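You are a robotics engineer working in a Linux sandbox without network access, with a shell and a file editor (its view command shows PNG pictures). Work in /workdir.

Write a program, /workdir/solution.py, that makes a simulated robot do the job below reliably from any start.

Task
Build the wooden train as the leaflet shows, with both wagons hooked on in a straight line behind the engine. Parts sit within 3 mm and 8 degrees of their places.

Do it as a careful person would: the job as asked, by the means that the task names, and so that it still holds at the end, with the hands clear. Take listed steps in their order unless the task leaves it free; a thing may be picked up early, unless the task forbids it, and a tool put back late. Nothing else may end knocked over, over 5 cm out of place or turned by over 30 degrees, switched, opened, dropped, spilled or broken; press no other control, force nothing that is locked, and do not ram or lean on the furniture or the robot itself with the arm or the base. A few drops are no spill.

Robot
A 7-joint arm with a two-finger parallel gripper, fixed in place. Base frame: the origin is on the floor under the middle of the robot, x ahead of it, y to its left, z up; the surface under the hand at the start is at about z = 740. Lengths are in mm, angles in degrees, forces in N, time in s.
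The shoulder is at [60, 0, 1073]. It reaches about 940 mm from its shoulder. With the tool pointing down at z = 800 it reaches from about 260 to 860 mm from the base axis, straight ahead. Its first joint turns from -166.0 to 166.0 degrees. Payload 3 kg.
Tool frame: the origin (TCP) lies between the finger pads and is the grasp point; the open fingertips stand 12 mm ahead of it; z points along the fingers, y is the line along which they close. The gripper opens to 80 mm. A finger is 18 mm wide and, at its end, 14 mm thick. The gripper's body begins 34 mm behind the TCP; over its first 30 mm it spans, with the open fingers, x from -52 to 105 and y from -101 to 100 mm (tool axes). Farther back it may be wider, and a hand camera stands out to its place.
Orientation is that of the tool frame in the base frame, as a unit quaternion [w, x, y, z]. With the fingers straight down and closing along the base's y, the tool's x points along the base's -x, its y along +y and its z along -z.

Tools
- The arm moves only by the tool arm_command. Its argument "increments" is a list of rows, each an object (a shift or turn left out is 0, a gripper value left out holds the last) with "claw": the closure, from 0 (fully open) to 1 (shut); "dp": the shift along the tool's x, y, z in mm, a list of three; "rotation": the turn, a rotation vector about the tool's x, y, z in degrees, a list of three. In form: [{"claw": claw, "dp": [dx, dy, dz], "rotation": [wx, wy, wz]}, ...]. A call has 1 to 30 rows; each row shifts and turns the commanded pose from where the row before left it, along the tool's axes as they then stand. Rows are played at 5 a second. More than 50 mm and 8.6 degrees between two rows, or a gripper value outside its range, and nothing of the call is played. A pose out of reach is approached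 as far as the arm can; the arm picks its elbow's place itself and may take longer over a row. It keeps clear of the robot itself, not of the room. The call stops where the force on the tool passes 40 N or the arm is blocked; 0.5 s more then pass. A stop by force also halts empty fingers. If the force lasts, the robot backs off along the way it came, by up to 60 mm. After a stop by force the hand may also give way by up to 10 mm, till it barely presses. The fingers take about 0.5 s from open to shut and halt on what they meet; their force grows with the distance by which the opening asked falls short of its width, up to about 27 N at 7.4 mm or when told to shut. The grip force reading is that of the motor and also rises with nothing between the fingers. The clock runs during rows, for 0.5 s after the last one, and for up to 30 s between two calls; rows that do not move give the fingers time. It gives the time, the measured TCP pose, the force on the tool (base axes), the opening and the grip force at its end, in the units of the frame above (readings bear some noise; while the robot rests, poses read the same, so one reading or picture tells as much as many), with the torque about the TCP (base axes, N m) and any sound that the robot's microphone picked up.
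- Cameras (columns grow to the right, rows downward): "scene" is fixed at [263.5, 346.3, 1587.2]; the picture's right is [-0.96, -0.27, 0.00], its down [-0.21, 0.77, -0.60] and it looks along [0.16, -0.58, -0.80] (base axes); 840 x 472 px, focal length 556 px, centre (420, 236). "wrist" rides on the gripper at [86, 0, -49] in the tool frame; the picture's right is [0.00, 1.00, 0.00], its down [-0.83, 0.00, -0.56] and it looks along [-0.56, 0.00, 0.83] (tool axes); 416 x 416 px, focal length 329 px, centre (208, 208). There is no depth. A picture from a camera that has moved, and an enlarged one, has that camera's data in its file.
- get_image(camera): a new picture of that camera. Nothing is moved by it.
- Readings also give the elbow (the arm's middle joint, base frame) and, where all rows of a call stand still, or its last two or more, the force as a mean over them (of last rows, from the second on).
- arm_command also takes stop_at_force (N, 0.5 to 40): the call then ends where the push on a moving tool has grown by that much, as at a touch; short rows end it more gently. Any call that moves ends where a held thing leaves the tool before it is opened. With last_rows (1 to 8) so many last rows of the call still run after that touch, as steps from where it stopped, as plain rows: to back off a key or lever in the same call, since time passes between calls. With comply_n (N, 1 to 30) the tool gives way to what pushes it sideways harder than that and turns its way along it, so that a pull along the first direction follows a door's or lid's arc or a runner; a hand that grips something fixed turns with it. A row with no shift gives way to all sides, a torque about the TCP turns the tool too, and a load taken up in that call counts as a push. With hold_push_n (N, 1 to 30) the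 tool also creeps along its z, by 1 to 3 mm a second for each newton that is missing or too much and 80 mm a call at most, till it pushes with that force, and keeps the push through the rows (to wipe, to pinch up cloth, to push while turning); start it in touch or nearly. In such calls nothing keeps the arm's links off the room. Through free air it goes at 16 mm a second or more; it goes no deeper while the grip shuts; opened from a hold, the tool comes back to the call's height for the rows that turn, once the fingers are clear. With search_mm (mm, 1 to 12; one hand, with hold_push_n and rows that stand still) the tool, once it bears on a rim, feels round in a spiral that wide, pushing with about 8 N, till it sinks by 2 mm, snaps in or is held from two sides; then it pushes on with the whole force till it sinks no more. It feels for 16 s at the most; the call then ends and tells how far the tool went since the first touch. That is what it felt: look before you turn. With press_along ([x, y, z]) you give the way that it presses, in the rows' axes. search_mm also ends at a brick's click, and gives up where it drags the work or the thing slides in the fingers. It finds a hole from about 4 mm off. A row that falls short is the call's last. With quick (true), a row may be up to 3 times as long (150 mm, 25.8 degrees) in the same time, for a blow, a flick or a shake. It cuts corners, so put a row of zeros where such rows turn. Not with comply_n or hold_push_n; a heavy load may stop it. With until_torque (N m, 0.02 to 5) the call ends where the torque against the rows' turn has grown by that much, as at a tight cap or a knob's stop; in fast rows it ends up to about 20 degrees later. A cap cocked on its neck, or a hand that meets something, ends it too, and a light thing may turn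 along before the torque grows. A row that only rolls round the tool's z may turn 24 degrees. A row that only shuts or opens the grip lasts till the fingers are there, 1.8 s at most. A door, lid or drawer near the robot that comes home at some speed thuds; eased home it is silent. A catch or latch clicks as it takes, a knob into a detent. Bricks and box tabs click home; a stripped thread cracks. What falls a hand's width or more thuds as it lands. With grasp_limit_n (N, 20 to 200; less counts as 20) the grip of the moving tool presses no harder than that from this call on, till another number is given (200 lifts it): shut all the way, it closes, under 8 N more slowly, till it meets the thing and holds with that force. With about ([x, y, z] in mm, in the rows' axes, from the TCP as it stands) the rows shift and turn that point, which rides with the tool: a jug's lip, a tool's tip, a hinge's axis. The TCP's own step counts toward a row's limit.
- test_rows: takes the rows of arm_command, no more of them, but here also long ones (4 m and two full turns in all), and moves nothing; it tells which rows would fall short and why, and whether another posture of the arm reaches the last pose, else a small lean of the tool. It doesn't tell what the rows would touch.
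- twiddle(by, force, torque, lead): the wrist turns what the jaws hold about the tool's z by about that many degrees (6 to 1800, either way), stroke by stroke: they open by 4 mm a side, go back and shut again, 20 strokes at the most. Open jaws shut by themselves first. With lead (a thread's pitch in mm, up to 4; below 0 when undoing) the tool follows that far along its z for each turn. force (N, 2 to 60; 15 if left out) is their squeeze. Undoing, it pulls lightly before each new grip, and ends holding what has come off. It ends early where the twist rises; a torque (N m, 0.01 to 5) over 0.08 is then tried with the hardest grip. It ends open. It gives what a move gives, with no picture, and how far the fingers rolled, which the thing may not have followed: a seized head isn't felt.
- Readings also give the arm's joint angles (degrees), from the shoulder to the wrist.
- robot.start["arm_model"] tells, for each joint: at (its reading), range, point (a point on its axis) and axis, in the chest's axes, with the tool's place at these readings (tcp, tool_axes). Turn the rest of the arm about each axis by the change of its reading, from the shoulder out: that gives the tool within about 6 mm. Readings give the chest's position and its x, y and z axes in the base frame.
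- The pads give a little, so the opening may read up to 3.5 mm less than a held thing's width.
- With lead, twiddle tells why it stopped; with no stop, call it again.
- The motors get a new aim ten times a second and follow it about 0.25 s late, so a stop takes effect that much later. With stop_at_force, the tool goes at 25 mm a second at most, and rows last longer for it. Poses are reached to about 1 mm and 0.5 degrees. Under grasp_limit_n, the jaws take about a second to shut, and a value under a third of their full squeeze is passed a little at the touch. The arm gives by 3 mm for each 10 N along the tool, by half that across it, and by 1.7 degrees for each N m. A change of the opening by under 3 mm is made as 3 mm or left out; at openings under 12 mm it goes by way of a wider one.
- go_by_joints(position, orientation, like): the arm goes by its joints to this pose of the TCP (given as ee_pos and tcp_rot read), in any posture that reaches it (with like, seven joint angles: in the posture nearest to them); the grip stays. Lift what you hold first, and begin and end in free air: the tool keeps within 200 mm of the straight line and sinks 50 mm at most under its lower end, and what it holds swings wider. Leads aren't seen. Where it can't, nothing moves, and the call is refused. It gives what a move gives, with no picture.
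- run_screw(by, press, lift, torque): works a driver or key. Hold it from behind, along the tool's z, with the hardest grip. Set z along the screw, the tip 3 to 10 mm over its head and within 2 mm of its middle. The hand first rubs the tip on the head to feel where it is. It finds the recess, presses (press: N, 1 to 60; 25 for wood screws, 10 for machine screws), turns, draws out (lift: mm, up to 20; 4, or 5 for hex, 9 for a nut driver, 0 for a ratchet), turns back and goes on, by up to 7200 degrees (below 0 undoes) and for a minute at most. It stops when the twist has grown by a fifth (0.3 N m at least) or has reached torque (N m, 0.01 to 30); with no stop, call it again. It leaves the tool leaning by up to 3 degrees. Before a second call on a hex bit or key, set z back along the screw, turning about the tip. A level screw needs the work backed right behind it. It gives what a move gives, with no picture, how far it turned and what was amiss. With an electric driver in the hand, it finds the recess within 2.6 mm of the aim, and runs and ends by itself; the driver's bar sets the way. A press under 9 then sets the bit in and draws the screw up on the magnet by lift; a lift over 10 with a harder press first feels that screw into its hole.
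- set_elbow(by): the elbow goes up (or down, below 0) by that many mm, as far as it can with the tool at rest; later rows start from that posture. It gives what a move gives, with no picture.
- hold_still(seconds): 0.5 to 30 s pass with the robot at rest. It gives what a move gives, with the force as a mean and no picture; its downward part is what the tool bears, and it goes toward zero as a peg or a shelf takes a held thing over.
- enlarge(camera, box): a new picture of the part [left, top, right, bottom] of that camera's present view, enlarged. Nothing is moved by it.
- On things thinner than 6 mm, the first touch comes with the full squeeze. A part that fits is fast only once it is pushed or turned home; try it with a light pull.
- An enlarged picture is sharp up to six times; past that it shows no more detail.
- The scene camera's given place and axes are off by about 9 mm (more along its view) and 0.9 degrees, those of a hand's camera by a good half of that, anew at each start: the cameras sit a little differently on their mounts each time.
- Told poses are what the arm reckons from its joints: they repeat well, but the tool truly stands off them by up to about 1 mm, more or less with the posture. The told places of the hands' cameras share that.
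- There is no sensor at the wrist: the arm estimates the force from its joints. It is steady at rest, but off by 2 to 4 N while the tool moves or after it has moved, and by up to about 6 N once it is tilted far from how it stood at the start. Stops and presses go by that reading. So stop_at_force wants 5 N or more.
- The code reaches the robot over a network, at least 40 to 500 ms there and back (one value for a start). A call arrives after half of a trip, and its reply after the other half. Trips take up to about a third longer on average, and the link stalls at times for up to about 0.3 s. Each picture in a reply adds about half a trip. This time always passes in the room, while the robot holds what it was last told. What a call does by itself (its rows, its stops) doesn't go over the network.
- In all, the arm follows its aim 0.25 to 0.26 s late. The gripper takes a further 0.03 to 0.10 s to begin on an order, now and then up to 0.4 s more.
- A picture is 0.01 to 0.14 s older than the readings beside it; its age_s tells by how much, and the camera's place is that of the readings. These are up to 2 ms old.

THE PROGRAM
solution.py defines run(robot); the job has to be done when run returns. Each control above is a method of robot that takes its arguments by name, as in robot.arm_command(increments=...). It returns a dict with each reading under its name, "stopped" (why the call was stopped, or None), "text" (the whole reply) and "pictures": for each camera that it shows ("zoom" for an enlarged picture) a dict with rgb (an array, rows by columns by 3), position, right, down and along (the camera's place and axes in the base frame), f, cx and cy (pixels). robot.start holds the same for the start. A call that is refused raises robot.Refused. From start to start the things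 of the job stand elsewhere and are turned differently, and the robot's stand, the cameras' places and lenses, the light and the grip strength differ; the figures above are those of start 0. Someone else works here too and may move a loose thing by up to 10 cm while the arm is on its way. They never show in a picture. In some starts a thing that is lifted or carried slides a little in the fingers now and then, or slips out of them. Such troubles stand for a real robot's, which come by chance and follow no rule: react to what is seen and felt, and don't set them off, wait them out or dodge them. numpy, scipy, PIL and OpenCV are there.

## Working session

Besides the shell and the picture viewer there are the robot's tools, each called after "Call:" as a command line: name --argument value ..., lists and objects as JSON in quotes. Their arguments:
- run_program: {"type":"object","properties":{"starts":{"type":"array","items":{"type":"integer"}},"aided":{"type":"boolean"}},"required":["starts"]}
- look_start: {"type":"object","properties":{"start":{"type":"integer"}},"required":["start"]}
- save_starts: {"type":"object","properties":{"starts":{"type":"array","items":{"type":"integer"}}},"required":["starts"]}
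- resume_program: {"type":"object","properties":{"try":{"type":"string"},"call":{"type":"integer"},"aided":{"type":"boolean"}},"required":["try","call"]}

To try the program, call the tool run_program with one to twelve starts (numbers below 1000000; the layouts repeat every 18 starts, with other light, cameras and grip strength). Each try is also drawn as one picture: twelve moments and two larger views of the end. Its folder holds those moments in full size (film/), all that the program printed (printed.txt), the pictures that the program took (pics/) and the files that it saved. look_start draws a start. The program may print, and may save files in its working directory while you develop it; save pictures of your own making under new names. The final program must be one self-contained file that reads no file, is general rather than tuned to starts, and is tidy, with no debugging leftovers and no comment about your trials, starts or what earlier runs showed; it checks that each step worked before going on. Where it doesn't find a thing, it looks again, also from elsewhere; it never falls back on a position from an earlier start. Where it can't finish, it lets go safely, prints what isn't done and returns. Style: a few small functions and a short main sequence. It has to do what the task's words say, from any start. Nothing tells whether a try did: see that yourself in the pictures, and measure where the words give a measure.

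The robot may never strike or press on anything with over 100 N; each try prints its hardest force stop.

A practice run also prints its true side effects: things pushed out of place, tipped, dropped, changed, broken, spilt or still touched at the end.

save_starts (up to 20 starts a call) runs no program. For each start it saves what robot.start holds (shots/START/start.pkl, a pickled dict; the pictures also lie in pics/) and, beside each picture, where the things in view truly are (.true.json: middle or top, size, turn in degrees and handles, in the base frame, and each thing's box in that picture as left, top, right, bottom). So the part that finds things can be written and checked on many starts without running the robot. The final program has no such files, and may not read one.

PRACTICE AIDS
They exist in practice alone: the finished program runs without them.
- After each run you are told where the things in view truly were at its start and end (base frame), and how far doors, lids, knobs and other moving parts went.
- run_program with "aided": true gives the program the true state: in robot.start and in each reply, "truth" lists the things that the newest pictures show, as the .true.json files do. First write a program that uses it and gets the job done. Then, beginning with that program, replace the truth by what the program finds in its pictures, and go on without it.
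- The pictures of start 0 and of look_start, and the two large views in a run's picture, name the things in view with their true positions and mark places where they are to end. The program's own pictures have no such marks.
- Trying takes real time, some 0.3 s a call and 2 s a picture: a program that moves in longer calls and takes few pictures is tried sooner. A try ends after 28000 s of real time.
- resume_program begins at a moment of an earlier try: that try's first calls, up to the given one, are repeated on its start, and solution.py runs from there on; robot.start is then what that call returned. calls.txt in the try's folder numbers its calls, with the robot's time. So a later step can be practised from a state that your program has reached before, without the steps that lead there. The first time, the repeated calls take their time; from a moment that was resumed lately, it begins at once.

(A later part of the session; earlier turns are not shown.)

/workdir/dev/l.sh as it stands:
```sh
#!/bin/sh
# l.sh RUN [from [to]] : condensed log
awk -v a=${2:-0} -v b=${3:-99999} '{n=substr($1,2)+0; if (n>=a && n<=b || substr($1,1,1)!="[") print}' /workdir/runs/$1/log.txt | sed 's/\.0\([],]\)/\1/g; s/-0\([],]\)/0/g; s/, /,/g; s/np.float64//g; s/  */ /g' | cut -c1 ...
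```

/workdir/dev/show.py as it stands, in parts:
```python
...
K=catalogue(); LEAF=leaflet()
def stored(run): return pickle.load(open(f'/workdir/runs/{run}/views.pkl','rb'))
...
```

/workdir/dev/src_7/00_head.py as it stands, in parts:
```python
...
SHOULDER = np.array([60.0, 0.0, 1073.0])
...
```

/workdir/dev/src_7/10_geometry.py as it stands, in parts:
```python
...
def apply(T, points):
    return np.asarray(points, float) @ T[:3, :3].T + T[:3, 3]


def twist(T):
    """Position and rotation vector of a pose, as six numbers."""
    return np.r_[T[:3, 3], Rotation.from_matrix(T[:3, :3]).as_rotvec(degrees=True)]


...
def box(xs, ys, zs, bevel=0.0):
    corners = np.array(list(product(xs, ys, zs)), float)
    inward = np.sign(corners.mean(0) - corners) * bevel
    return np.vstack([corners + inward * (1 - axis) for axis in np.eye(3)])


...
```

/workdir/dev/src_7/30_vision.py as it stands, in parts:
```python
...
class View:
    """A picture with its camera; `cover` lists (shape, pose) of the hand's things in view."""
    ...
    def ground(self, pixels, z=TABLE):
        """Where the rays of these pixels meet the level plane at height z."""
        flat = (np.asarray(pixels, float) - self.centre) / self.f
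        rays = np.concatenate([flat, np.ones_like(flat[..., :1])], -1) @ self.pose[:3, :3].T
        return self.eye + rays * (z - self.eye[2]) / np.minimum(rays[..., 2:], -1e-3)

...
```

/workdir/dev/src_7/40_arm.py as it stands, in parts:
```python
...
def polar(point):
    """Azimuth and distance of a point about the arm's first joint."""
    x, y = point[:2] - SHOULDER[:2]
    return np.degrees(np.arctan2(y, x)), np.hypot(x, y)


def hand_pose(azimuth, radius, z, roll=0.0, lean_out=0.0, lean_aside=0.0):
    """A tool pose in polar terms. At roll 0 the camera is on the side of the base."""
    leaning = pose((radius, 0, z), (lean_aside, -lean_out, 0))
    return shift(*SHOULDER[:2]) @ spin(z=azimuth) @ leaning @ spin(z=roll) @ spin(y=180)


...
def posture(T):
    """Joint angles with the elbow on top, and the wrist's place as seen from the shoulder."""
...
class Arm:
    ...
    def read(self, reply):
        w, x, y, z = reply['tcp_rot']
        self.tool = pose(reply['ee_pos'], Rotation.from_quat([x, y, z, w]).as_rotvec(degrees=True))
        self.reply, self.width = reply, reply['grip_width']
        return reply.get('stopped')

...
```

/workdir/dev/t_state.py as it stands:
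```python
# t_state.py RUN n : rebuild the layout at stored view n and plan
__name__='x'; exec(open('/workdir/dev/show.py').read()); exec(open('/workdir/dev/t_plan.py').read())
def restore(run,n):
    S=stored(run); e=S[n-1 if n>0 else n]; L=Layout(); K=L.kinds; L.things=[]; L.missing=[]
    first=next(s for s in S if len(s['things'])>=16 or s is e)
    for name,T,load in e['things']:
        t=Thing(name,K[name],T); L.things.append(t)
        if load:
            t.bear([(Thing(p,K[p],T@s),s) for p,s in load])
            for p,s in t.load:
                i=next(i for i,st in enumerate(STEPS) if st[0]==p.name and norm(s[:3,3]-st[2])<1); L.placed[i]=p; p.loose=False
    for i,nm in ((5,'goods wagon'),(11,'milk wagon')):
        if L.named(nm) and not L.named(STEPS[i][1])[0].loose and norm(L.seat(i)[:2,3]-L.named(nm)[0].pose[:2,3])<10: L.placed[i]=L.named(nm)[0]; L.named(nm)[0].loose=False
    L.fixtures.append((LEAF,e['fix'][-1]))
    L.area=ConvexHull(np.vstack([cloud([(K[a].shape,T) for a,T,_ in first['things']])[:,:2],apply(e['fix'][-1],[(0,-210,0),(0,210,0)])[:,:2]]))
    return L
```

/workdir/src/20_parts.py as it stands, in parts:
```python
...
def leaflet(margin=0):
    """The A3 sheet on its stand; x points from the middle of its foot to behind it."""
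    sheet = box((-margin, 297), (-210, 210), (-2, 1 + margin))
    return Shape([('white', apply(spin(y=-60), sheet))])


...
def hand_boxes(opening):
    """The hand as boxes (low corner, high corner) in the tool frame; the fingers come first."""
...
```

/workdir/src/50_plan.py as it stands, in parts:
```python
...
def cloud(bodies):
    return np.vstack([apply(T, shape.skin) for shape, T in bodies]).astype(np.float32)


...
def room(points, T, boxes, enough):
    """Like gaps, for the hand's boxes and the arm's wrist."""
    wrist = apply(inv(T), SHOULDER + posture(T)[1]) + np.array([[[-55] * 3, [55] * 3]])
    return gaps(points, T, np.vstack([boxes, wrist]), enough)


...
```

View /workdir/dev/scenes0.png

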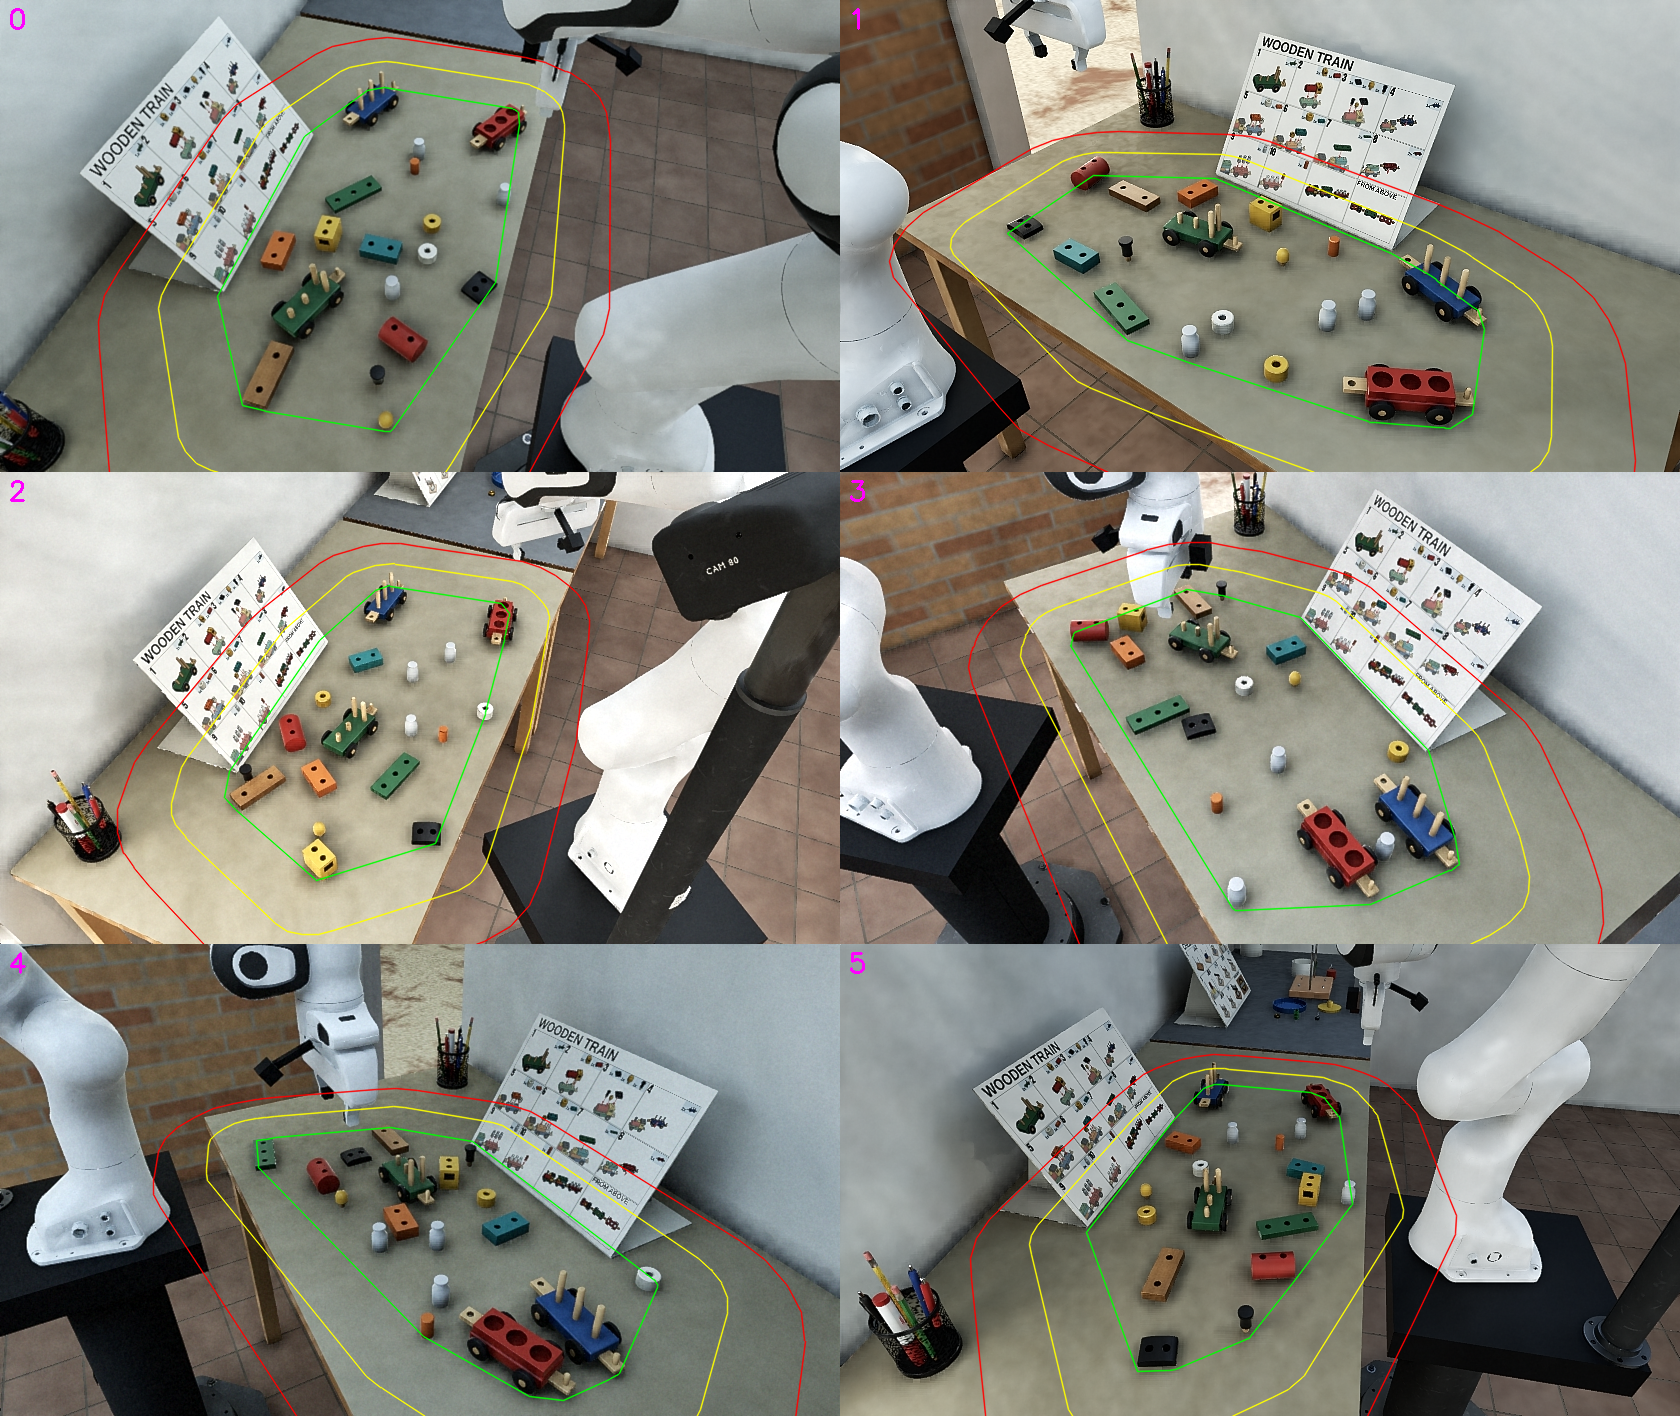

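View /workdir/dev/scenes1.png

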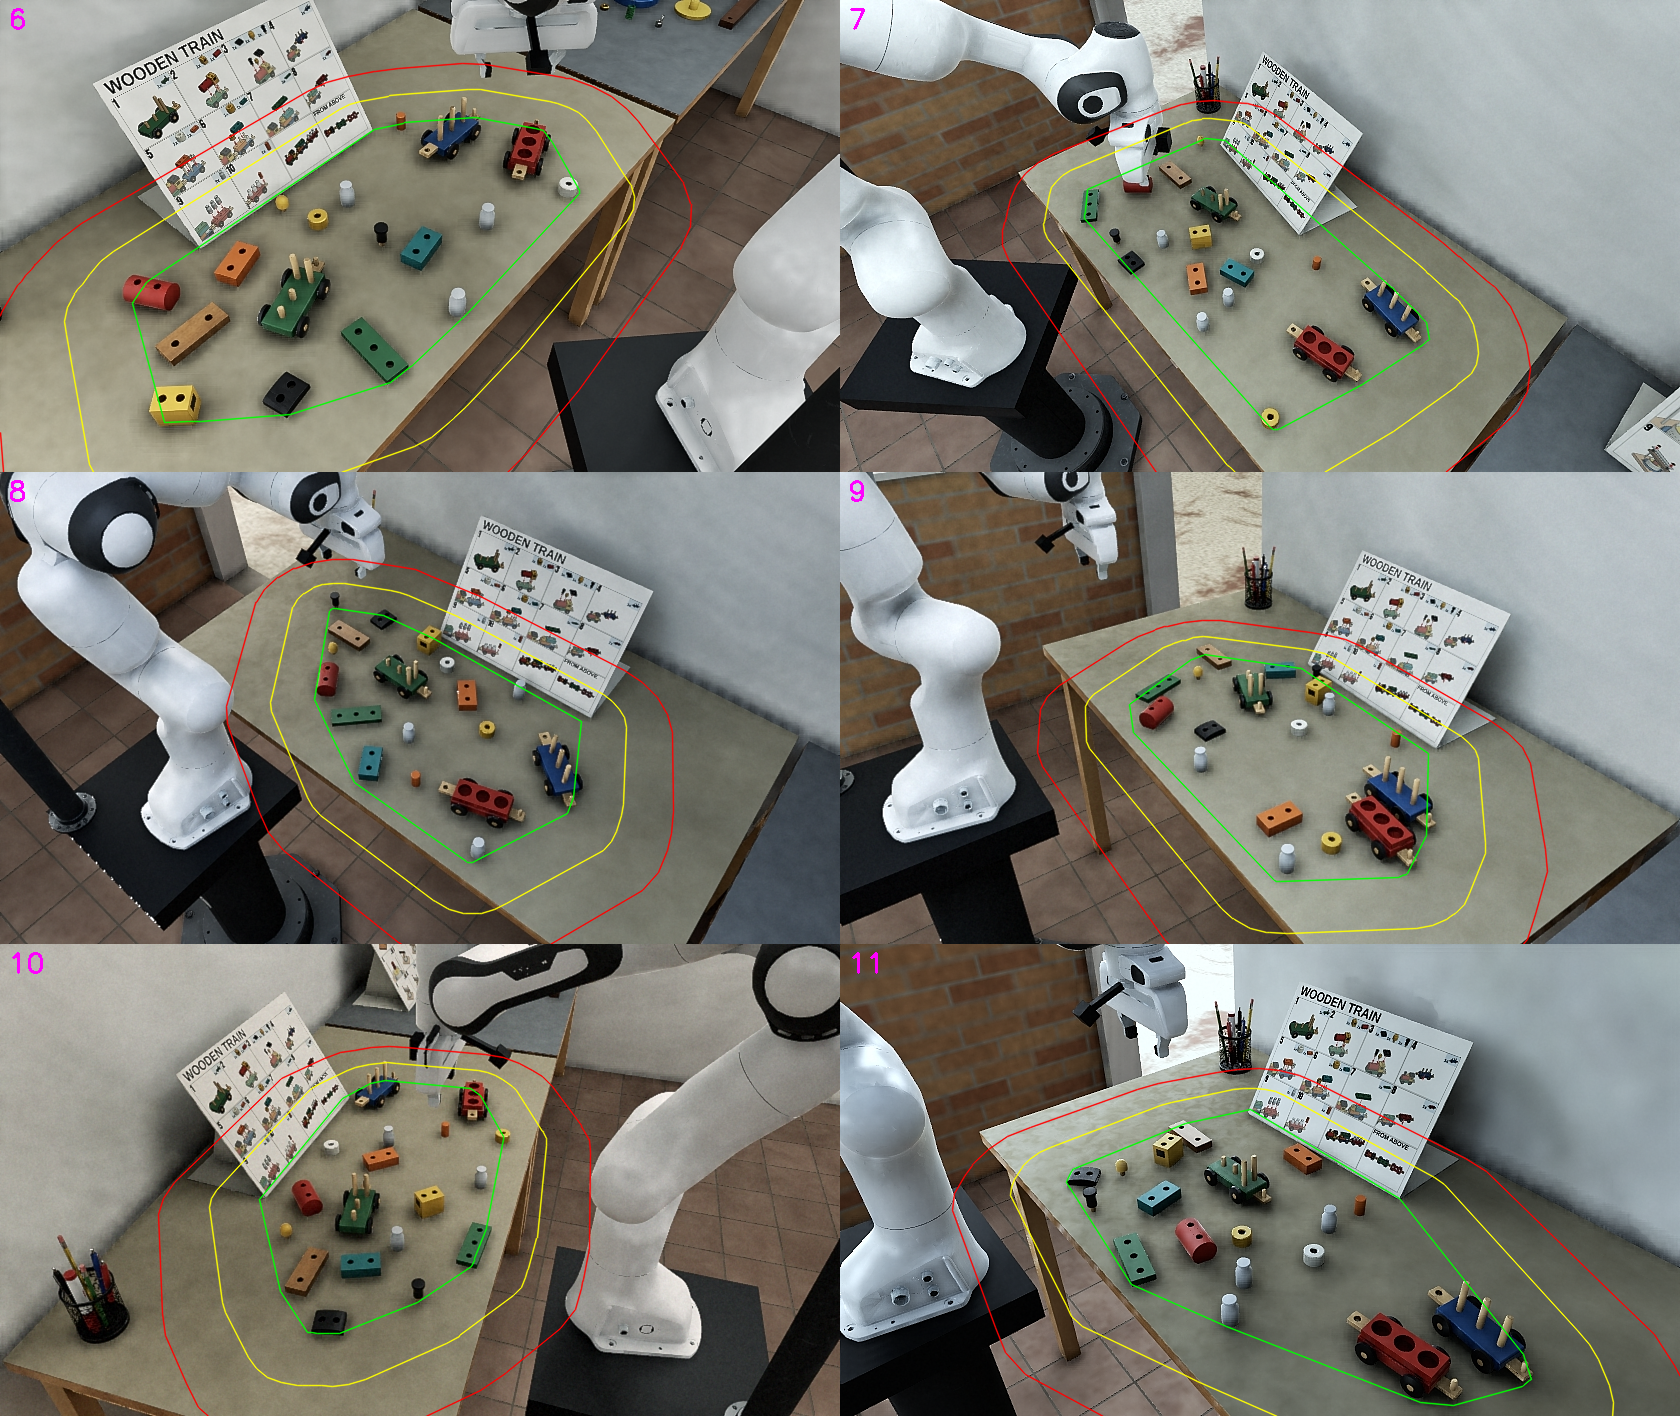

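View /workdir/dev/scenes2.png

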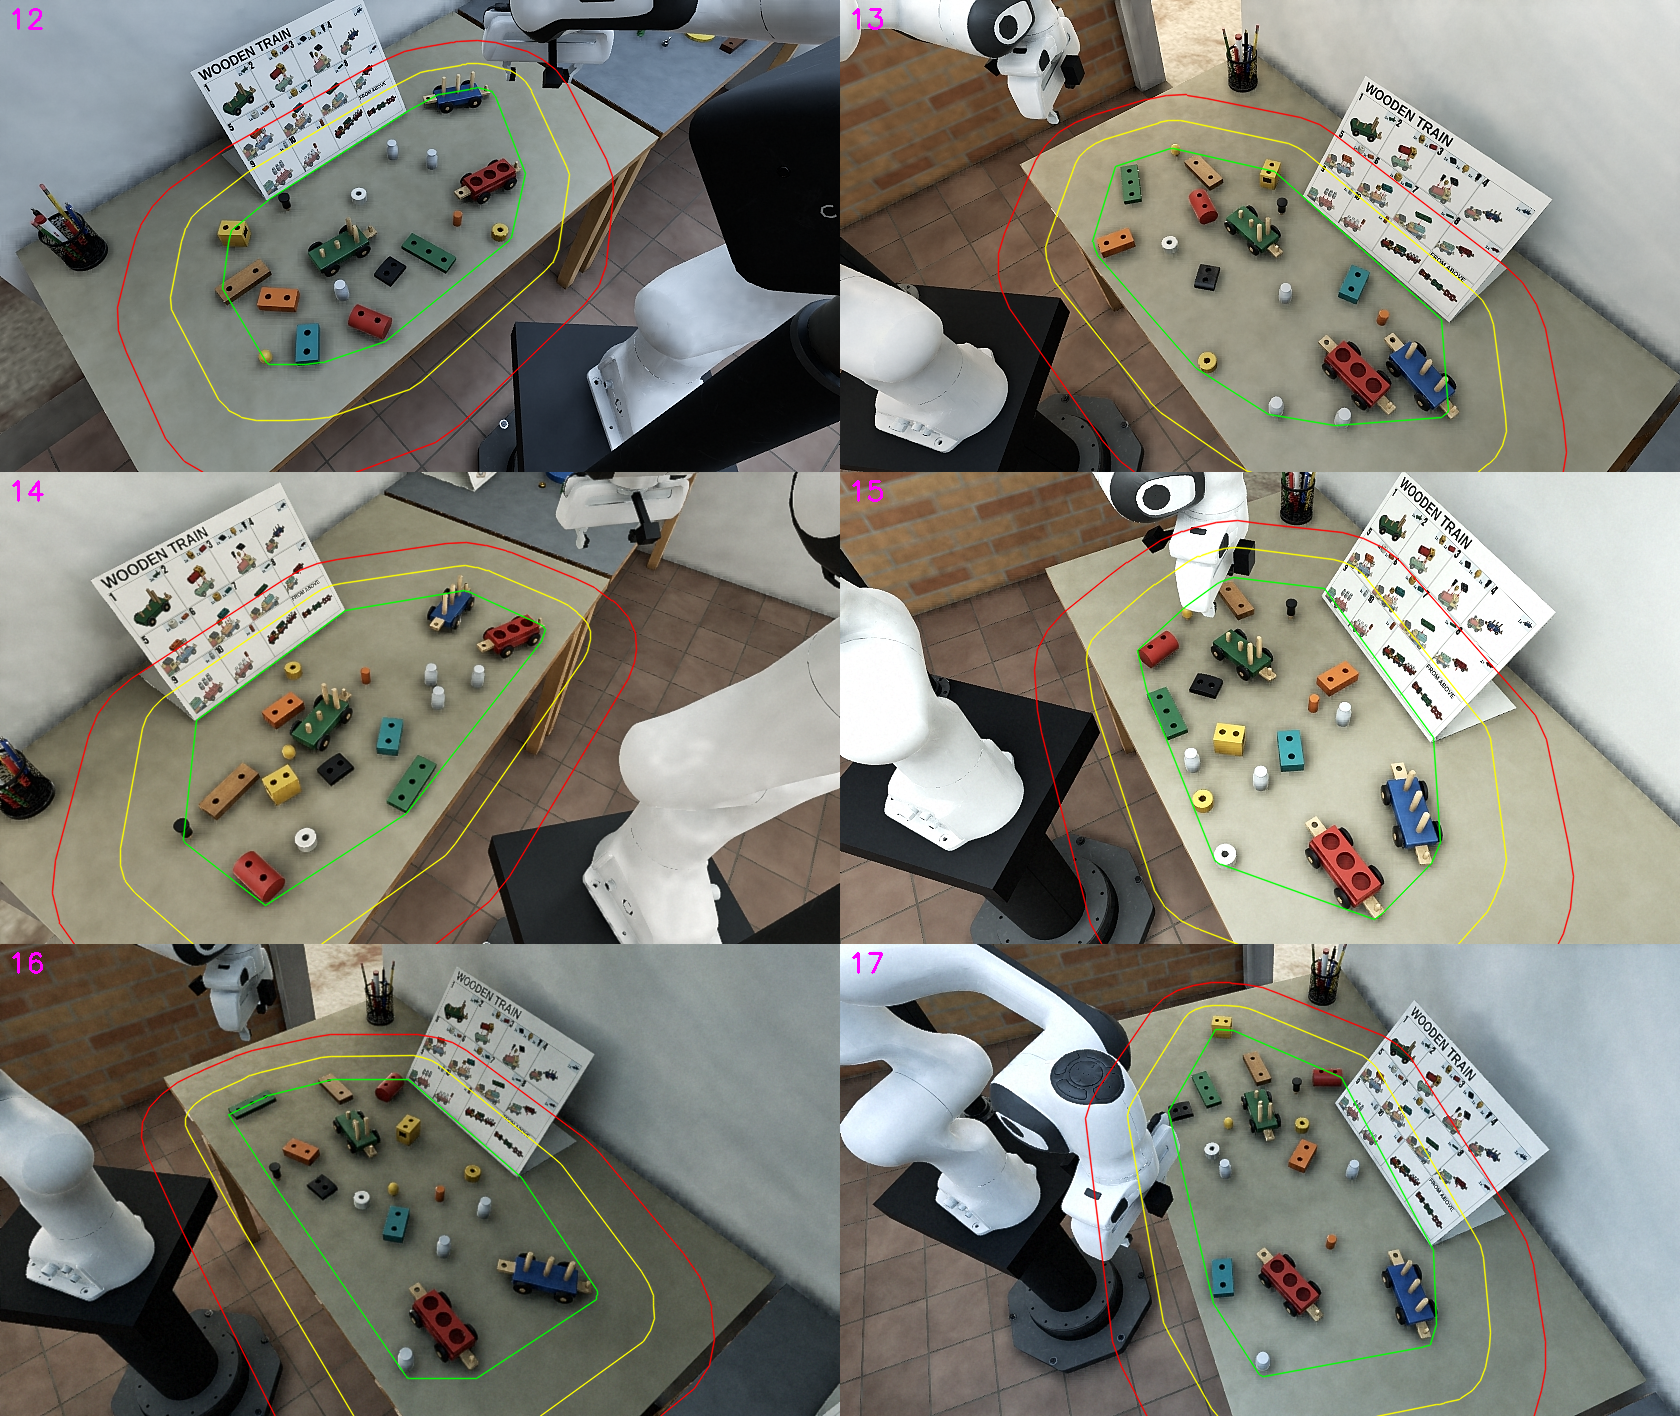

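```bash
cd /workdir; cat > /tmp/t3.py <<'E'
__name__='x'; exec(open('/workdir/dev/t_state.py').read())
F=pickle.load(open('dev/layouts.pkl','rb'))
pots={1:(317,115),2:(95,376),3:(410,55),4:(613,136),5:(90,411),7:(367,105),9:(419,129),10:(105,376),11:(396,122),12:(85,250),13:(401,83),14:(25,323),15:(456,43),16:(380,72),17:(482,52)}
walls={1:[(360,104),(835,240)],2:[(12,400),(340,45)],4:[(640,118),(838,250)],8:[(390,70),(795,262)],9:[(440,118),(835,335)],7:[(400,95),(722,315)],13:[(420,68),(838,370)],16:[(410,55),(775,332)],6:[(0,262),(408,18)],12:[(18,252),(455,12)],10:[(8,418),(315,85)],11:[(430,110),(838,318)],5:[(0,400),(305,100)],17:[(510,40),(805,420)]}
for l in sorted(F):
    leaf,things,r=F[l]
    st=pickle.load(open(f'shots/{l}/start.pkl','rb')); v=View(st['pictures']['scene'])
    P=np.vstack([cloud([(K[a].shape,T) for a,T,_ in things])[:,:2],apply(leaf,[(0,-210,0),(0,210,0)])[:,:2]])
    H=ConvexHull(P); s=f'{l} max x of things {apply(inv(leaf),np.c_[P,np.full(len(P),740)])[:,0].max():.0f}'
    if l in pots:
        p=v.ground(np.array(pots[l],float)); V=P[H.vertices]
        d=min(norm(a+np.linspace(0,1,50)[:,None]*(b-a)-p[:2],axis=1).min() for a,b in zip(V,np.roll(V,1,0)))
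        s+=f' pot {apply(inv(leaf),p)[:2].round()} dist {d:.0f} outside {(H.equations[:,:2]@p[:2]+H.equations[:,2]).max():.0f} polar {np.round(polar(p))}'
    if l in walls: s+=' wall '+str([apply(inv(leaf),v.ground(np.array(q,float)))[:2].round().tolist() for q in walls[l]])
    print(s)
E
timeout 300 python3 /tmp/t3.py; grep -n "fixtures" src/*.py dev/tail.py dev/resume_tail.py | cut -c1-170
```

```text
0 max x of things 0
1 max x of things 0 pot [135. 522.] dist 291 outside 291 polar [ 20. 903.] wall [[249.0, 481.0], [359.0, -603.0]]
2 max x of things 0 pot [139. 445.] dist 241 outside 240 polar [ 68. 943.] wall [[246.0, 535.0], [183.0, -736.0]]
3 max x of things 0 pot [ 82. 591.] dist 299 outside 299 polar [ 70. 978.]
4 max x of things 22 pot [491. 299.] dist 499 outside 494 polar [1.000e+00 1.171e+03] wall [[641.0, 352.0], [501.0, -283.0]]
5 max x of things 0 pot [ 86. 505.] dist 262 outside 262 polar [ 26. 857.] wall [[230.0, 524.0], [272.0, -633.0]]
6 max x of things 6 wall [[225.0, 454.0], [243.0, -584.0]]
7 max x of things 77 pot [ 35. 400.] dist 171 outside 171 polar [ 69. 929.] wall [[156.0, 393.0], [343.0, -701.0]]
8 max x of things 0 wall [[228.0, 542.0], [262.0, -599.0]]
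9 max x of things 0 pot [145. 596.] dist 354 outside 354 polar [  23. 1038.] wall [[245.0, 625.0], [250.0, -587.0]]
10 max x of things 0 pot [ 86. 575.] dist 292 outside 292 polar [ 18. 851.] wall [[175.0, 695.0], [243.0, -553.0]]
11 max x of things 0 pot [110. 395.] dist 215 outside 210 polar [ 18. 845.] wall [[219.0, 390.0], [210.0, -610.0]]
12 max x of things 0 pot [144. 572.] dist 295 outside 295 polar [  79. 1132.] wall [[234.0, 677.0], [220.0, -588.0]]
13 max x of things 3 pot [145. 598.] dist 284 outside 284 polar [ 66. 991.] wall [[226.0, 614.0], [254.0, -561.0]]
14 max x of things 0 pot [ 94. 501.] dist 282 outside 282 polar [  72. 1059.]
15 max x of things 0 pot [ 58. 467.] dist 245 outside 245 polar [ 69. 939.]
16 max x of things 0 pot [105. 494.] dist 291 outside 291 polar [ 68. 962.] wall [[231.0, 517.0], [210.0, -669.0]]
17 max x of things 54 pot [154. 590.] dist 254 outside 254 polar [  67. 1003.] wall [[254.0, 605.0], [229.0, -556.0]]
src/50_plan.py:242:        self.fixtures = [(Shape([('white', lathe([(105, 0), (105, 450)]))]), shift(60, 0, TABLE))]
src/50_plan.py:304:        return self.fixtures + [t.body for t in self.things if t not in but and not t.grasp]
src/50_plan.py:360:        walls, rest = (cKDTree(cloud(bodies)) for bodies in (self.fixtures, fixed))
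src/60_eyes.py:178:                    and norm(cloud(layout.fixtures)[:, :2] - place[:2], axis=1).min() > 25):
src/60_eyes.py:248:        fixtures, views, poses = self.layout.fixtures, [], []
src/60_eyes.py:252:                rough = [T for T in guesses(engine, np.eye(4), view, open_pixels(view, fixtures))
src/60_eyes.py:264:        engine.pose, self.correction = calibrate(engine.shape, T, correction, views, fixtures)
src/60_eyes.py:308:        layout.fixtures.append((leaflet(), find_leaflet(leaflet(), views)))
src/60_eyes.py:313:        layout.fixtures[-1] = leaflet(5), stand
dev/tail.py:37:        things=[(t.name,t.pose,[(p.name,s) for p,s in t.load]) for t in h.layout.things],held=h.held and h.held.name,hold=h.hold if h.held else None,missin
dev/resume_tail.py:21:    L.fixtures.append((leaflet(5),e['fix'][-1]))
```

```bash
cd /workdir; grep -n "blockers\|bodies" src/30_vision.py src/35_find.py | cut -c1-150; sed -n '/^def visible_edges/,/^def /p;/^def open_pixels/,/^def /p;/^def strangers/,/^def /p' src/30_vision.py src/35_find.py; sed -n '/def mask/,/def /p' src/30_vision.py
```

```text
src/30_vision.py:115:    def paint(self, bodies, size=None, origin=(0, 0), zoom=1.0):
src/30_vision.py:116:        """A picture of colour numbers (0 where nothing is) of (shape, pose) bodies."""
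src/30_vision.py:118:        for shape, T in bodies:
src/30_vision.py:154:def in_sight(points, shape, T, view, blockers):
src/30_vision.py:160:    for margin, bodies in ((-1.0, view.cover), (0.3, blockers)):
src/30_vision.py:161:        for other, where in bodies:
src/30_vision.py:169:def visible_edges(shape, T, view, blockers):
src/30_vision.py:174:    chosen, share = in_sight(shape.edge[edges], shape, T, view, blockers)
src/30_vision.py:197:def fit(shape, T, views, blockers, spread, axes=np.eye(4), reaches=(4, 2.5, 1.5, 1, 0.7)):
src/30_vision.py:210:            sights = [(view, *visible_edges(shape, T, view, blockers)) for view in views]
src/35_find.py:5:def open_pixels(view, blockers):
src/35_find.py:6:    """Where neither the hand nor one of the blockers is in the picture."""
src/35_find.py:7:    hidden = cv2.dilate(view.paint(view.cover), np.ones((7, 7))) | view.paint(blockers)
src/35_find.py:42:def presence(part, T, views, blockers, spread=(2, 2, 2, 6, 6, 1)):
src/35_find.py:45:    views = [view for view in views if in_sight(shape.skin, shape, T, view, blockers)[1] > 0.2]
src/35_find.py:46:    T = fit(shape, T, views, blockers, spread, reaches=(4, 3, 2, 1.5, 1.2, 1))[0]
src/35_find.py:48:        shown = in_sight(shape.skin, shape, T, view, blockers)[0]
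src/35_find.py:51:        support = fit(shape, T, [view], blockers, (0.1,) * 6, reaches=(1.2,))[1]
src/35_find.py:56:def right_way_up(kind, T, views, blockers, trust):
src/35_find.py:66:        if facing > 0.3 and len(in_sight(points, kind.shape, P, view, blockers)[0]) == 3:
src/35_find.py:91:def at_home(part, seat, views, blockers):
src/35_find.py:94:    fits = [presence(part, T, views, blockers, spread) for T in rocked(part, seat)]
src/35_find.py:99:def unexplained(view, number, blockers):
src/35_find.py:100:    """How well each pixel matches a colour, where the hand and the blockers don't explain it."""
src/35_find.py:101:    painted = np.minimum(view.paint(blockers + view.cover), COLOURS.index('black'))
src/35_find.py:106:def colour_peak(colour, places, views, blockers):
src/35_find.py:108:    maps = [cv2.GaussianBlur(unexplained(view, COLOURS.index(colour), blockers), (0, 0),
src/35_find.py:120:def tumbled(part, place, views, blockers, count=500):
src/35_find.py:131:        own = np.stack([unexplained(view, number, blockers) for number in numbers])
src/35_find.py:132:        vague = np.maximum(own.max(0) / 2, 0.3 * ~open_pixels(view, blockers))
src/35_find.py:165:def askew(part, places, views, blockers):
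src/35_find.py:167:    peak = colour_peak(part.kind.colour, places, views, blockers)
src/35_find.py:168:    for start in islice(tumbled(part, peak, views, blockers), 16):
src/35_find.py:169:        score, T = presence(part, start, views, blockers, (2, 2, 2, 8, 8, 8))
src/35_find.py:171:            score, T = presence(part, T, views, blockers, (2, 2, 2, 8, 8, 8))
src/35_find.py:173:            yield score, right_way_up(part.kind, part.kind.righted(T), views, blockers, 1)
src/35_find.py:176:def whereabouts(part, seat, views, blockers):
src/35_find.py:178:    score = at_home(part, seat, views, blockers)
src/35_find.py:182:    fits = [presence(part, seat @ pose((0, 0, rise), (*lean, 0)), views, blockers)
src/35_find.py:185:        fits += askew(part, apply(seat, part.shape.skin + 8 * UP), views, blockers)
src/35_find.py:192:def strangers(view, colours, blockers):
src/35_find.py:194:    free = cv2.erode(np.uint8(open_pixels(view, blockers)), np.ones((21, 21)))
src/35_find.py:237:def likeness(colour, shape, T, views, frees, blockers):
src/35_find.py:242:            near, support, _ = fit(shape, T, [view], blockers, flat(2, 1), reaches=(4, 2.5, 1.2))
src/35_find.py:253:def find(thing, views, blockers, rests=(np.eye(4),), hints=()):
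src/35_find.py:255:    frees, found = [open_pixels(view, blockers) for view in views], []
src/35_find.py:260:            T, support, _ = fit(thing.shape, T, [view], blockers, flat(5, 6), reaches=ROUGH)
src/35_find.py:262:                score, shown = likeness(thing.kind.colour, thing.shape, T, views, frees, blockers)
src/35_find.py:272:def standing(thing, views, blockers):
src/35_find.py:277:    free, here = open_pixels(views[-1], blockers), thing.kind.grounded(thing.pose)
src/35_find.py:284:        T, support, _ = fit(thing.shape, start, views, blockers, (3, 3, 0.5, 0.1, 0.1, 3),
src/35_find.py:299:def hooked(wagon, seat, views, blockers):
src/35_find.py:301:    level, tilted = (fit(wagon.shape, T, views, blockers, (2, 2, 0.5, 0.1, 0.5, 1))[1]
src/35_find.py:359:def calibrate(shape, T, correction, views, blockers):
src/35_find.py:364:            chosen, _ = visible_edges(shape, T, view, blockers)
def visible_edges(shape, T, view, blockers):
    """Like in_sight, for the points of the shape's outline and sharp edges."""
    sight = unit(apply(inv(T), view.eye) - shape.edge)
    left, right = np.sum(sight * shape.left, 1), np.sum(sight * shape.right, 1)
    edges = np.flatnonzero((left * right < 0) | (shape.sharp & (left > 0.1) & (right > 0.1)))
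    chosen, share = in_sight(shape.edge[edges], shape, T, view, blockers)
    return edges[chosen], share


def match_edges(shape, T, view, chosen, reach):
def open_pixels(view, blockers):
    """Where neither the hand nor one of the blockers is in the picture."""
    hidden = cv2.dilate(view.paint(view.cover), np.ones((7, 7))) | view.paint(blockers)
    return cv2.dilate(hidden, np.ones((3, 3))) == 0


def window(view, shape, T, spare):
def strangers(view, colours, blockers):
    """Places on the table where the view shows a thing of these colours that is no blocker."""
    free = cv2.erode(np.uint8(open_pixels(view, blockers)), np.ones((21, 21)))
    painted = view.colours[[COLOURS.index(colour) for colour in colours]].max(0) > 0.8
    solid = cv2.morphologyEx(painted * free, cv2.MORPH_OPEN, np.ones((9, 9)))
    _, _, stats, middles = cv2.connectedComponentsWithStats(solid)
    places, areas = view.ground(middles[1:], TABLE + 10), stats[1:, cv2.CC_STAT_AREA]
    return [place for place, area in zip(places, areas) if area > 150 * view.scale(place) ** 2]


def guesses(thing, rest, view, free):
```

```bash
cd /workdir; W=190 dev/l.sh 085_start98 225 300 | head -70; cat runs/085_start98/printed.txt | tail -30 | cut -c1-200
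```

```text
[225 t434] STOPPED arm_command stopped in row 11: the held thing left the tool; the commanded pose is now the measured one [1.4,1.8,0.4] 0.0
[225 t434] SOUND heard: thud
[225 t438] TROUBLE the arm stopped: stopped in row 11: the held thing left the tool; the commanded pose is now the measured one v90 [0.72] [0.93]
[226 t439] jaws 37.0 37.0 0.0
[226 t439] LOST chimney
[227 t440] jaws 80 79.5 0.0
[229 t443] travel [-9,420,991,0 -15,0] err [-0.3,-0.8,-0.4,-0.1,-0.1,0.2] j [-5.2,-7.4,-4.2,137.3,-0.5,65.1,0.4]
[231 t447] travel [-12,455,994,72,-6,-19] err [0.3,-0.3,0.4,0,0,-0.1] j [-1.8,-5.4,-3.8,136.3,-21.7,59.3,-53.5]
[233 t453] travel [-7,455,994,-72,-6,19] err [0.1,0 -0.3,-0.1,0.1,-0.1] j [-8,-5.5,-5.1,136.3,20.9,59.1,53.7]
[236 t464] travel [-13,495,914,192,0 0 err [-0.4,-0.2,-0.1,0.1,0 -0.2] j [-0.1,5.5,-13,138,2.3,36.7,-193.8]
[238 t472] travel [-15,433,914,14,0,0] err [-0.6,0.1,-0.1,0,0.2,0.1] j [-0.9,-3.7,-14.2,149.6,-1.8,34.2,-12.3]
[240 t475] travel [-12,439,914,-40,0,0 err [0.4,0.2,-0.1,0 -0.1,0] j [-1.4,-2.9,-10.2,148.7,-1,34,40.6]
[241 t475] locate engine v[94,95,96] [-0.3,0.2,0.2,0.1,0 0.1] sup/ov [(0.65,0.72),(0.41,0.65)] sh 1.00
[241 t475] ASTRAY chimney False
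[241 t475] inspected 96 boiler 0.94,cab 0.85,roof 0.85,chimne 0.06
[242 t481] jaws 80 79.5 0.0
[243 t484] travel [-11,397,991,0 -15,0] err [-0.3,0.2,-0.1,0.1,-0.1,-0.1] j [2,-11.6,-13.2,141.5,-2.8,64.7,2.3]
[245 t488] travel [-14,432,994,72,-6,-19] err [0.2,0.4,-0.1,0 0.3,-0.1] j [6,-9.3,-13.1,140.3,-23.9,59.9,-51.3]
[247 t494] travel [-9,433,994,-72,-6,19] err [1.2,0 -0.6,0.1,-0.1,0.1] j [-3,-9.5,-12.1,140.6,19.1,58.4,55.2]
[248 t494] find chimney 3 [(0.77,732,-92,747,126,1),(0.71,714,-102,747,95,1),(0.52,706,-39,747,-80,1)]
[249 t500] travel [-6,600,951,0 -5,0] err [0,0.4,-1.1,-0.3,0.1,-0.2] j [0.1,19.1,-6.9,110.2,3.1,55.8,-2.2]
[251 t505] travel [-1,655,951,-85,0 5] err [0.6,0.2,0,-0.2,0.1,-0.1] j [10.7,26.4,-14.3,100.9,14.1,54.6,75.7]
[254 t515] travel [-6,653,961,170,25,-4] err [-0.5,-0.5,-0.6,0.1,0 -0.1] j [-23.6,18.4,16.7,120.6,-26.8,18.6,-148.8]
[255 t515] find chimney 3 [(0.76,745,-77,747,156,1),(0.6,737,-88,747,135,1),(0.59,541,-144,747,93,1)]
[255 t515] parking chimney 662 [639.4,86,747.3,-38.7,76.8,43.4]
[255 t515] MOVE 3 chimney PARK cost 662 grip [-7,3,25] 48 p13 a0 from [-6,666,757,57,-23,-35] to [10,601,757,-62,-20,37]
[256 t547] jaws 60.60068933435615 60.5 0.1
[258 t556] travel [-6,666,843,57,-23,-35] err [-0.1,0.4,-1.4,0.1,0.2,-0.2] j [3.1,56.1,-0.2,66.5,-29.5,88.8,-38.8]
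[259 t556] locate chimney v[103] [-0.1,-0.4,-0.3,0,0,0 sup/ov [(0.7,0.86)] sh 1.00
[260 t556] STOPPED arm_command stopped in row 4: the force on the tool passed its limit at 40 N (the readings are from after the stop); the commanded pose is now the measured one [-3.9,-0.9,
[260 t557] TROUBLE the arm stopped: stopped in row 4: the force on the tool passed its limit at 40 N (the readings are from after the stop); the commanded pose is now the measured one v103 [
[261 t558] move [16.6,0 -18.4,0,0,0] err [-2.2,0.2,-1.5,0.6,-0.2,0.2] F [-0.3,-1.3,0.8] 
[262 t560] jaws 80 79.5 0.2
[264 t565] travel [-6,626,991,0 -15,0] err [0.2,0.2,0 -0.1,-0.1,0] j [-4,26.5,-2.1,91.2,1,77.2,-0.5]
[266 t569] travel [-4,661,994,-72,-6,19] err [0,-0.3,-0.6,0,0.1,0 j [-3.1,28.5,-7.2,89.5,22.9,72.1,56.9]
[268 t573] travel [-6,562,972,0 0,0 err [-0.1,0,0,0 -0.2,0 j [-2.1,9.1,-3.7,122.5,0.8,48.3,-0.6]
[269 t573] parking chimney 672 [639.4,86,747.3,-38.7,76.8,43.4]
[269 t573] MOVE 3 chimney PARK cost 672 grip [-7,3,25] 48 p13 a0 from [-6,666,757,56,-23,-35] to [10,601,757,-62,-20,37]
[270 t605] jaws 60.60068933435615 60.5 0.0
[271 t610] travel [-6,666,843,56,-23,-35] err [0 0 0.3,-0.1,0 0.2] j [4,56.2,-1.8,66.4,-28.2,88.5,-39]
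[272 t610] locate chimney v[107] [0,-0.1,0 0.2,0,0 sup/ov [(0.78,0.84)] sh 1.00
[273 t610] STOPPED arm_command stopped in row 5: the force on the tool passed its limit at 50 N (the readings are from after the stop); the commanded pose is now the measured one [-1.3,-1,2.
[273 t612] TROUBLE the arm stopped: stopped in row 5: the force on the tool passed its limit at 50 N (the readings are from after the stop); the commanded pose is now the measured one v107 [
[274 t613] move [25.3,0 -28.1,0,0 0 err [-1.9,0.6,-0.2,3.4,-2.6,4.1] F [-1.1,-1.1,2.1] 
[275 t614] jaws 80 79.5 0.1
[277 t620] travel [-6,630,991,0 -15,0] err [0.4,-0.7,-0.2,-0.1,0 0.3] j [-5.8,27.4,-0.1,89.7,0.1,78,0.1]
[279 t624] travel [-4,665,994,-72,-6,19] err [-0.2,-0.3,-0.1,-0.1,-0.1,0.1] j [-4.7,29.1,-5.5,88.6,22.1,72.1,57.6]
[281 t628] travel [-6,566,972,0 0,0 err [0.6,0.2,-0.6,0 -0.1,-0.1] j [-4,9.6,-1.8,121.7,0.5,48.6,-0.5]
[282 t628] parking chimney 683 [639.4,86,747.3,-38.7,76.8,43.4]
[282 t628] MOVE 3 chimney PARK cost 683 grip [-7,3,25] 48 p13 a0 from [-6,666,757,56,-23,-35] to [10,601,757,-62,-20,37]
[283 t660] jaws 60.60068933435615 60.5 0.2
[284 t665] travel [-6,666,843,56,-23,-35] err [0,0,0.4,-0.1,0.1,0] j [3.2,56.4,-0.5,66,-29.1,89.1,-38.7]
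[285 t665] locate chimney v[111] [0 0.3,0,-0.2,0,0] sup/ov [(0.68,0.86)] sh 1.00
[286 t665] STOPPED arm_command stopped in row 5: the force on the tool passed its limit at 51 N (the readings are from after the stop); the commanded pose is now the measured one [-2.1,-2,2.
[286 t667] TROUBLE the arm stopped: stopped in row 5: the force on the tool passed its limit at 51 N (the readings are from after the stop); the commanded pose is now the measured one v111 [
[287 t668] move [24.7,0 -27.4,0 0,0] err [-2.4,0.9,0.1,3.1,-2.5,4.3] F [-1.9,-0.5,1.3] 
[288 t669] jaws 80 79.5 0.1
[290 t675] travel [-6,629,991,0 -15,0] err [0.2,0,0.5,0.1,0.1,-0.2] j [-3.8,27.4,-2.4,89.7,1,78,-0.7]
[292 t679] travel [-4,665,994,-72,-6,19] err [-0.5,-0.4,-0.1,0,0.1,0 j [-3,29.3,-7.6,88.3,23.1,72.5,56.9]
[294 t683] travel [-6,566,972,0 0,0 err [0.2,0.3,-0.1,0,0.1,0 j [-1.8,9.7,-4,121.5,0.9,48.8,-0.6]
[295 t683] parking chimney 692 [639.4,86,747.3,-38.7,76.8,43.4]
[295 t683] MOVE 3 chimney PARK cost 692 grip [-7,0,24] 47 p13 a0 from [-6,668,757,71,-14,-40] to [10,602,757,-47,-29,30]
[296 t715] jaws 59.63599997758021 59.6 0.0
[297 t720] travel [-6,668,843,71,-14,-40] err [0,0.7,-0.1,-0.1,0.1,0.2] j [4.2,50.1,-0.5,78.2,-36.7,77.8,-44.9]
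[298 t720] locate chimney v[115] [0.4,-0.8,-0.1,-0.5,0,0.1] sup/ov [(0.89,0.9)] sh 0.96
[299 t722] close [-37.5,0 40.8,0.3,0,-0.4] err [0.4,0.3,-0.1,0,0.1,0.1]
[300 t722] locate chimney v[115,116] [0.5,-0.1,-0.1,0 0 0] sup/ov [(0.83,0.94)] sh 0.97
Trouble: the chimney is not in its seat.
Trouble: the arm stopped: stopped in row 11: the held thing left the tool; the commanded pose is now the measured one.
Trouble: the chimney is not in its seat.
Trouble: the arm stopped: stopped in row 4: the force on the tool passed its limit at 40 N (the readings are from after the stop); the commanded pose is now the measured one.
Trouble: the arm stopped: stopped in row 5: the force on the tool passed its limit at 50 N (the readings are from after the stop); the commanded pose is now the measured one.
Trouble: the arm stopped: stopped in row 5: the force on the tool passed its limit at 51 N (the readings are from after the stop); the commanded pose is now the measured one.
Trouble: the fingers met something on their way down to the chimney.
Trouble: the arm stopped: stopped in row 3: the force on the tool passed its limit at 40 N (the readings are from after the stop); the commanded pose is now the measured one.
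Trouble: the arm stopped: stopped in row 5: the force on the tool passed its limit at 54 N (the readings are from after the stop); the commanded pose is now the measured one.
Trouble: the fingers met something on their way down to the chimney.
Trouble: the chimney is not where it was.
Trouble: the white ring is not where it was.
Trouble: the arm stopped: stopped in row 8: the held thing left the tool; the commanded pose is now the measured one.
The dome leans by 8.6 degrees.
The dome leans by 5.5 degrees.
The chimney leans by 7.9 degrees.
The dome leans by 5.5 degrees.
The chimney leans by 2.9 degrees.
The train is built.
done 16 real 2437 cpu 493 ['chimney gone', '3:the arm stopped: stopped in row 11: the held thing', 'chimney gone', '3:the arm stopped: stopped in row 4: the force on th', '3:the arm stopped: stopped i
['3:the arm stopped: stopped in row 5: the force on th', '3:the fingers met something on their way down to the', '3:the chimney is not where it was', '7:the white ring is not where it was', '10:the ar
```

```bash
cd /workdir; cat > /tmp/t4.py <<'E'
__name__='x'; exec(open('/workdir/dev/t_state.py').read())
S=stored('085_start98'); leaf=S[102]['fix'][-1]; print(twist(leaf).round(1))
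for terms in ([-6,666,843,57,-23,-35],[-6,666,815,57,-23,-35],[-6,668,765,71,-14,-40]):
    T=hand_pose(*terms); print(terms, room(cloud([(leaflet(),leaf)]),T,hand_boxes(60),100).round())
    for b in hand_boxes(60)[[4,5,7,9]]:
        P=apply(inv(leaf)@T,box(*b.T)); print('  ',P.min(0).round(),P.max(0).round())
    print('  wrist',apply(inv(leaf),SHOULDER+posture(T)[1]).round(), posture(T)[0].round())
E
timeout 300 python3 /tmp/t4.py; grep -n "" runs/085_start98/calls.txt | sed -n '258,262p;300,303p' | cut -c1-300; grep "STOPPED" runs/085_start98/log.txt | grep "force on" | cut -c150-260
```

```text
[ 687.3 -296.   740.     0.     0.     0.8]
[-6, 666, 843, 57, -23, -35] [-3. -1. 35. 47. -8. -5. 32. 43. 31. 13. 66.]
   [-35. 166. 113.] [151. 333. 161.]
   [-32. 171. 124.] [198. 388. 236.]
   [-12. 170. 174.] [ 51. 236. 236.]
   [ 15. 213. 144.] [218. 425. 333.]
  wrist [ 52. 328. 303.] [  3.  56.   0.  67. -30.  88. -39.]
[-6, 666, 815, 57, -23, -35] [ 6.  7. 30. 40.  1.  1. 38. 32. 27.  6. 60.]
   [-35. 166.  85.] [151. 333. 133.]
   [-32. 171.  96.] [198. 388. 208.]
   [-12. 170. 146.] [ 51. 236. 208.]
   [ 15. 213. 116.] [218. 425. 305.]
  wrist [ 52. 327. 276.] [  3.  59.   0.  66. -30.  87. -38.]
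[-6, 668, 765, 71, -14, -40] [29. 32. 10. 24. 16. 19. 52. 11. 14. 22. 53.]
   [-48. 188.  35.] [155. 319.  83.]
   [-47. 194.  46.] [188. 383. 158.]
   [  1. 166.  96.] [ 55. 234. 158.]
   [  4. 229.  65.] [184. 444. 254.]
  wrist [ 27. 333. 222.] [  3.  59.   0.  74. -38.  75. -42.]
258:258 555.5 s arm_command
259:259 555.7 s get_image
260:260 557.2 s arm_command
261:261 558.4 s arm_command
262:262 559.5 s arm_command
300:300 722.5 s get_image
301:301 725.3 s arm_command
302:302 727.5 s arm_command
303:303 728.6 s arm_command
 pose is now the measured one [-3.9, -0.9, 3.5] 60.5
 pose is now the measured one [-1.3, -1.0, 2.9] 60.5
 pose is now the measured one [-2.1, -2.0, 2.7] 60.5
 pose is now the measured one [-1.7, -1.0, 3.0] 60.5
 pose is now the measured one [-0.8, -0.8, 1.9] 59.6
```

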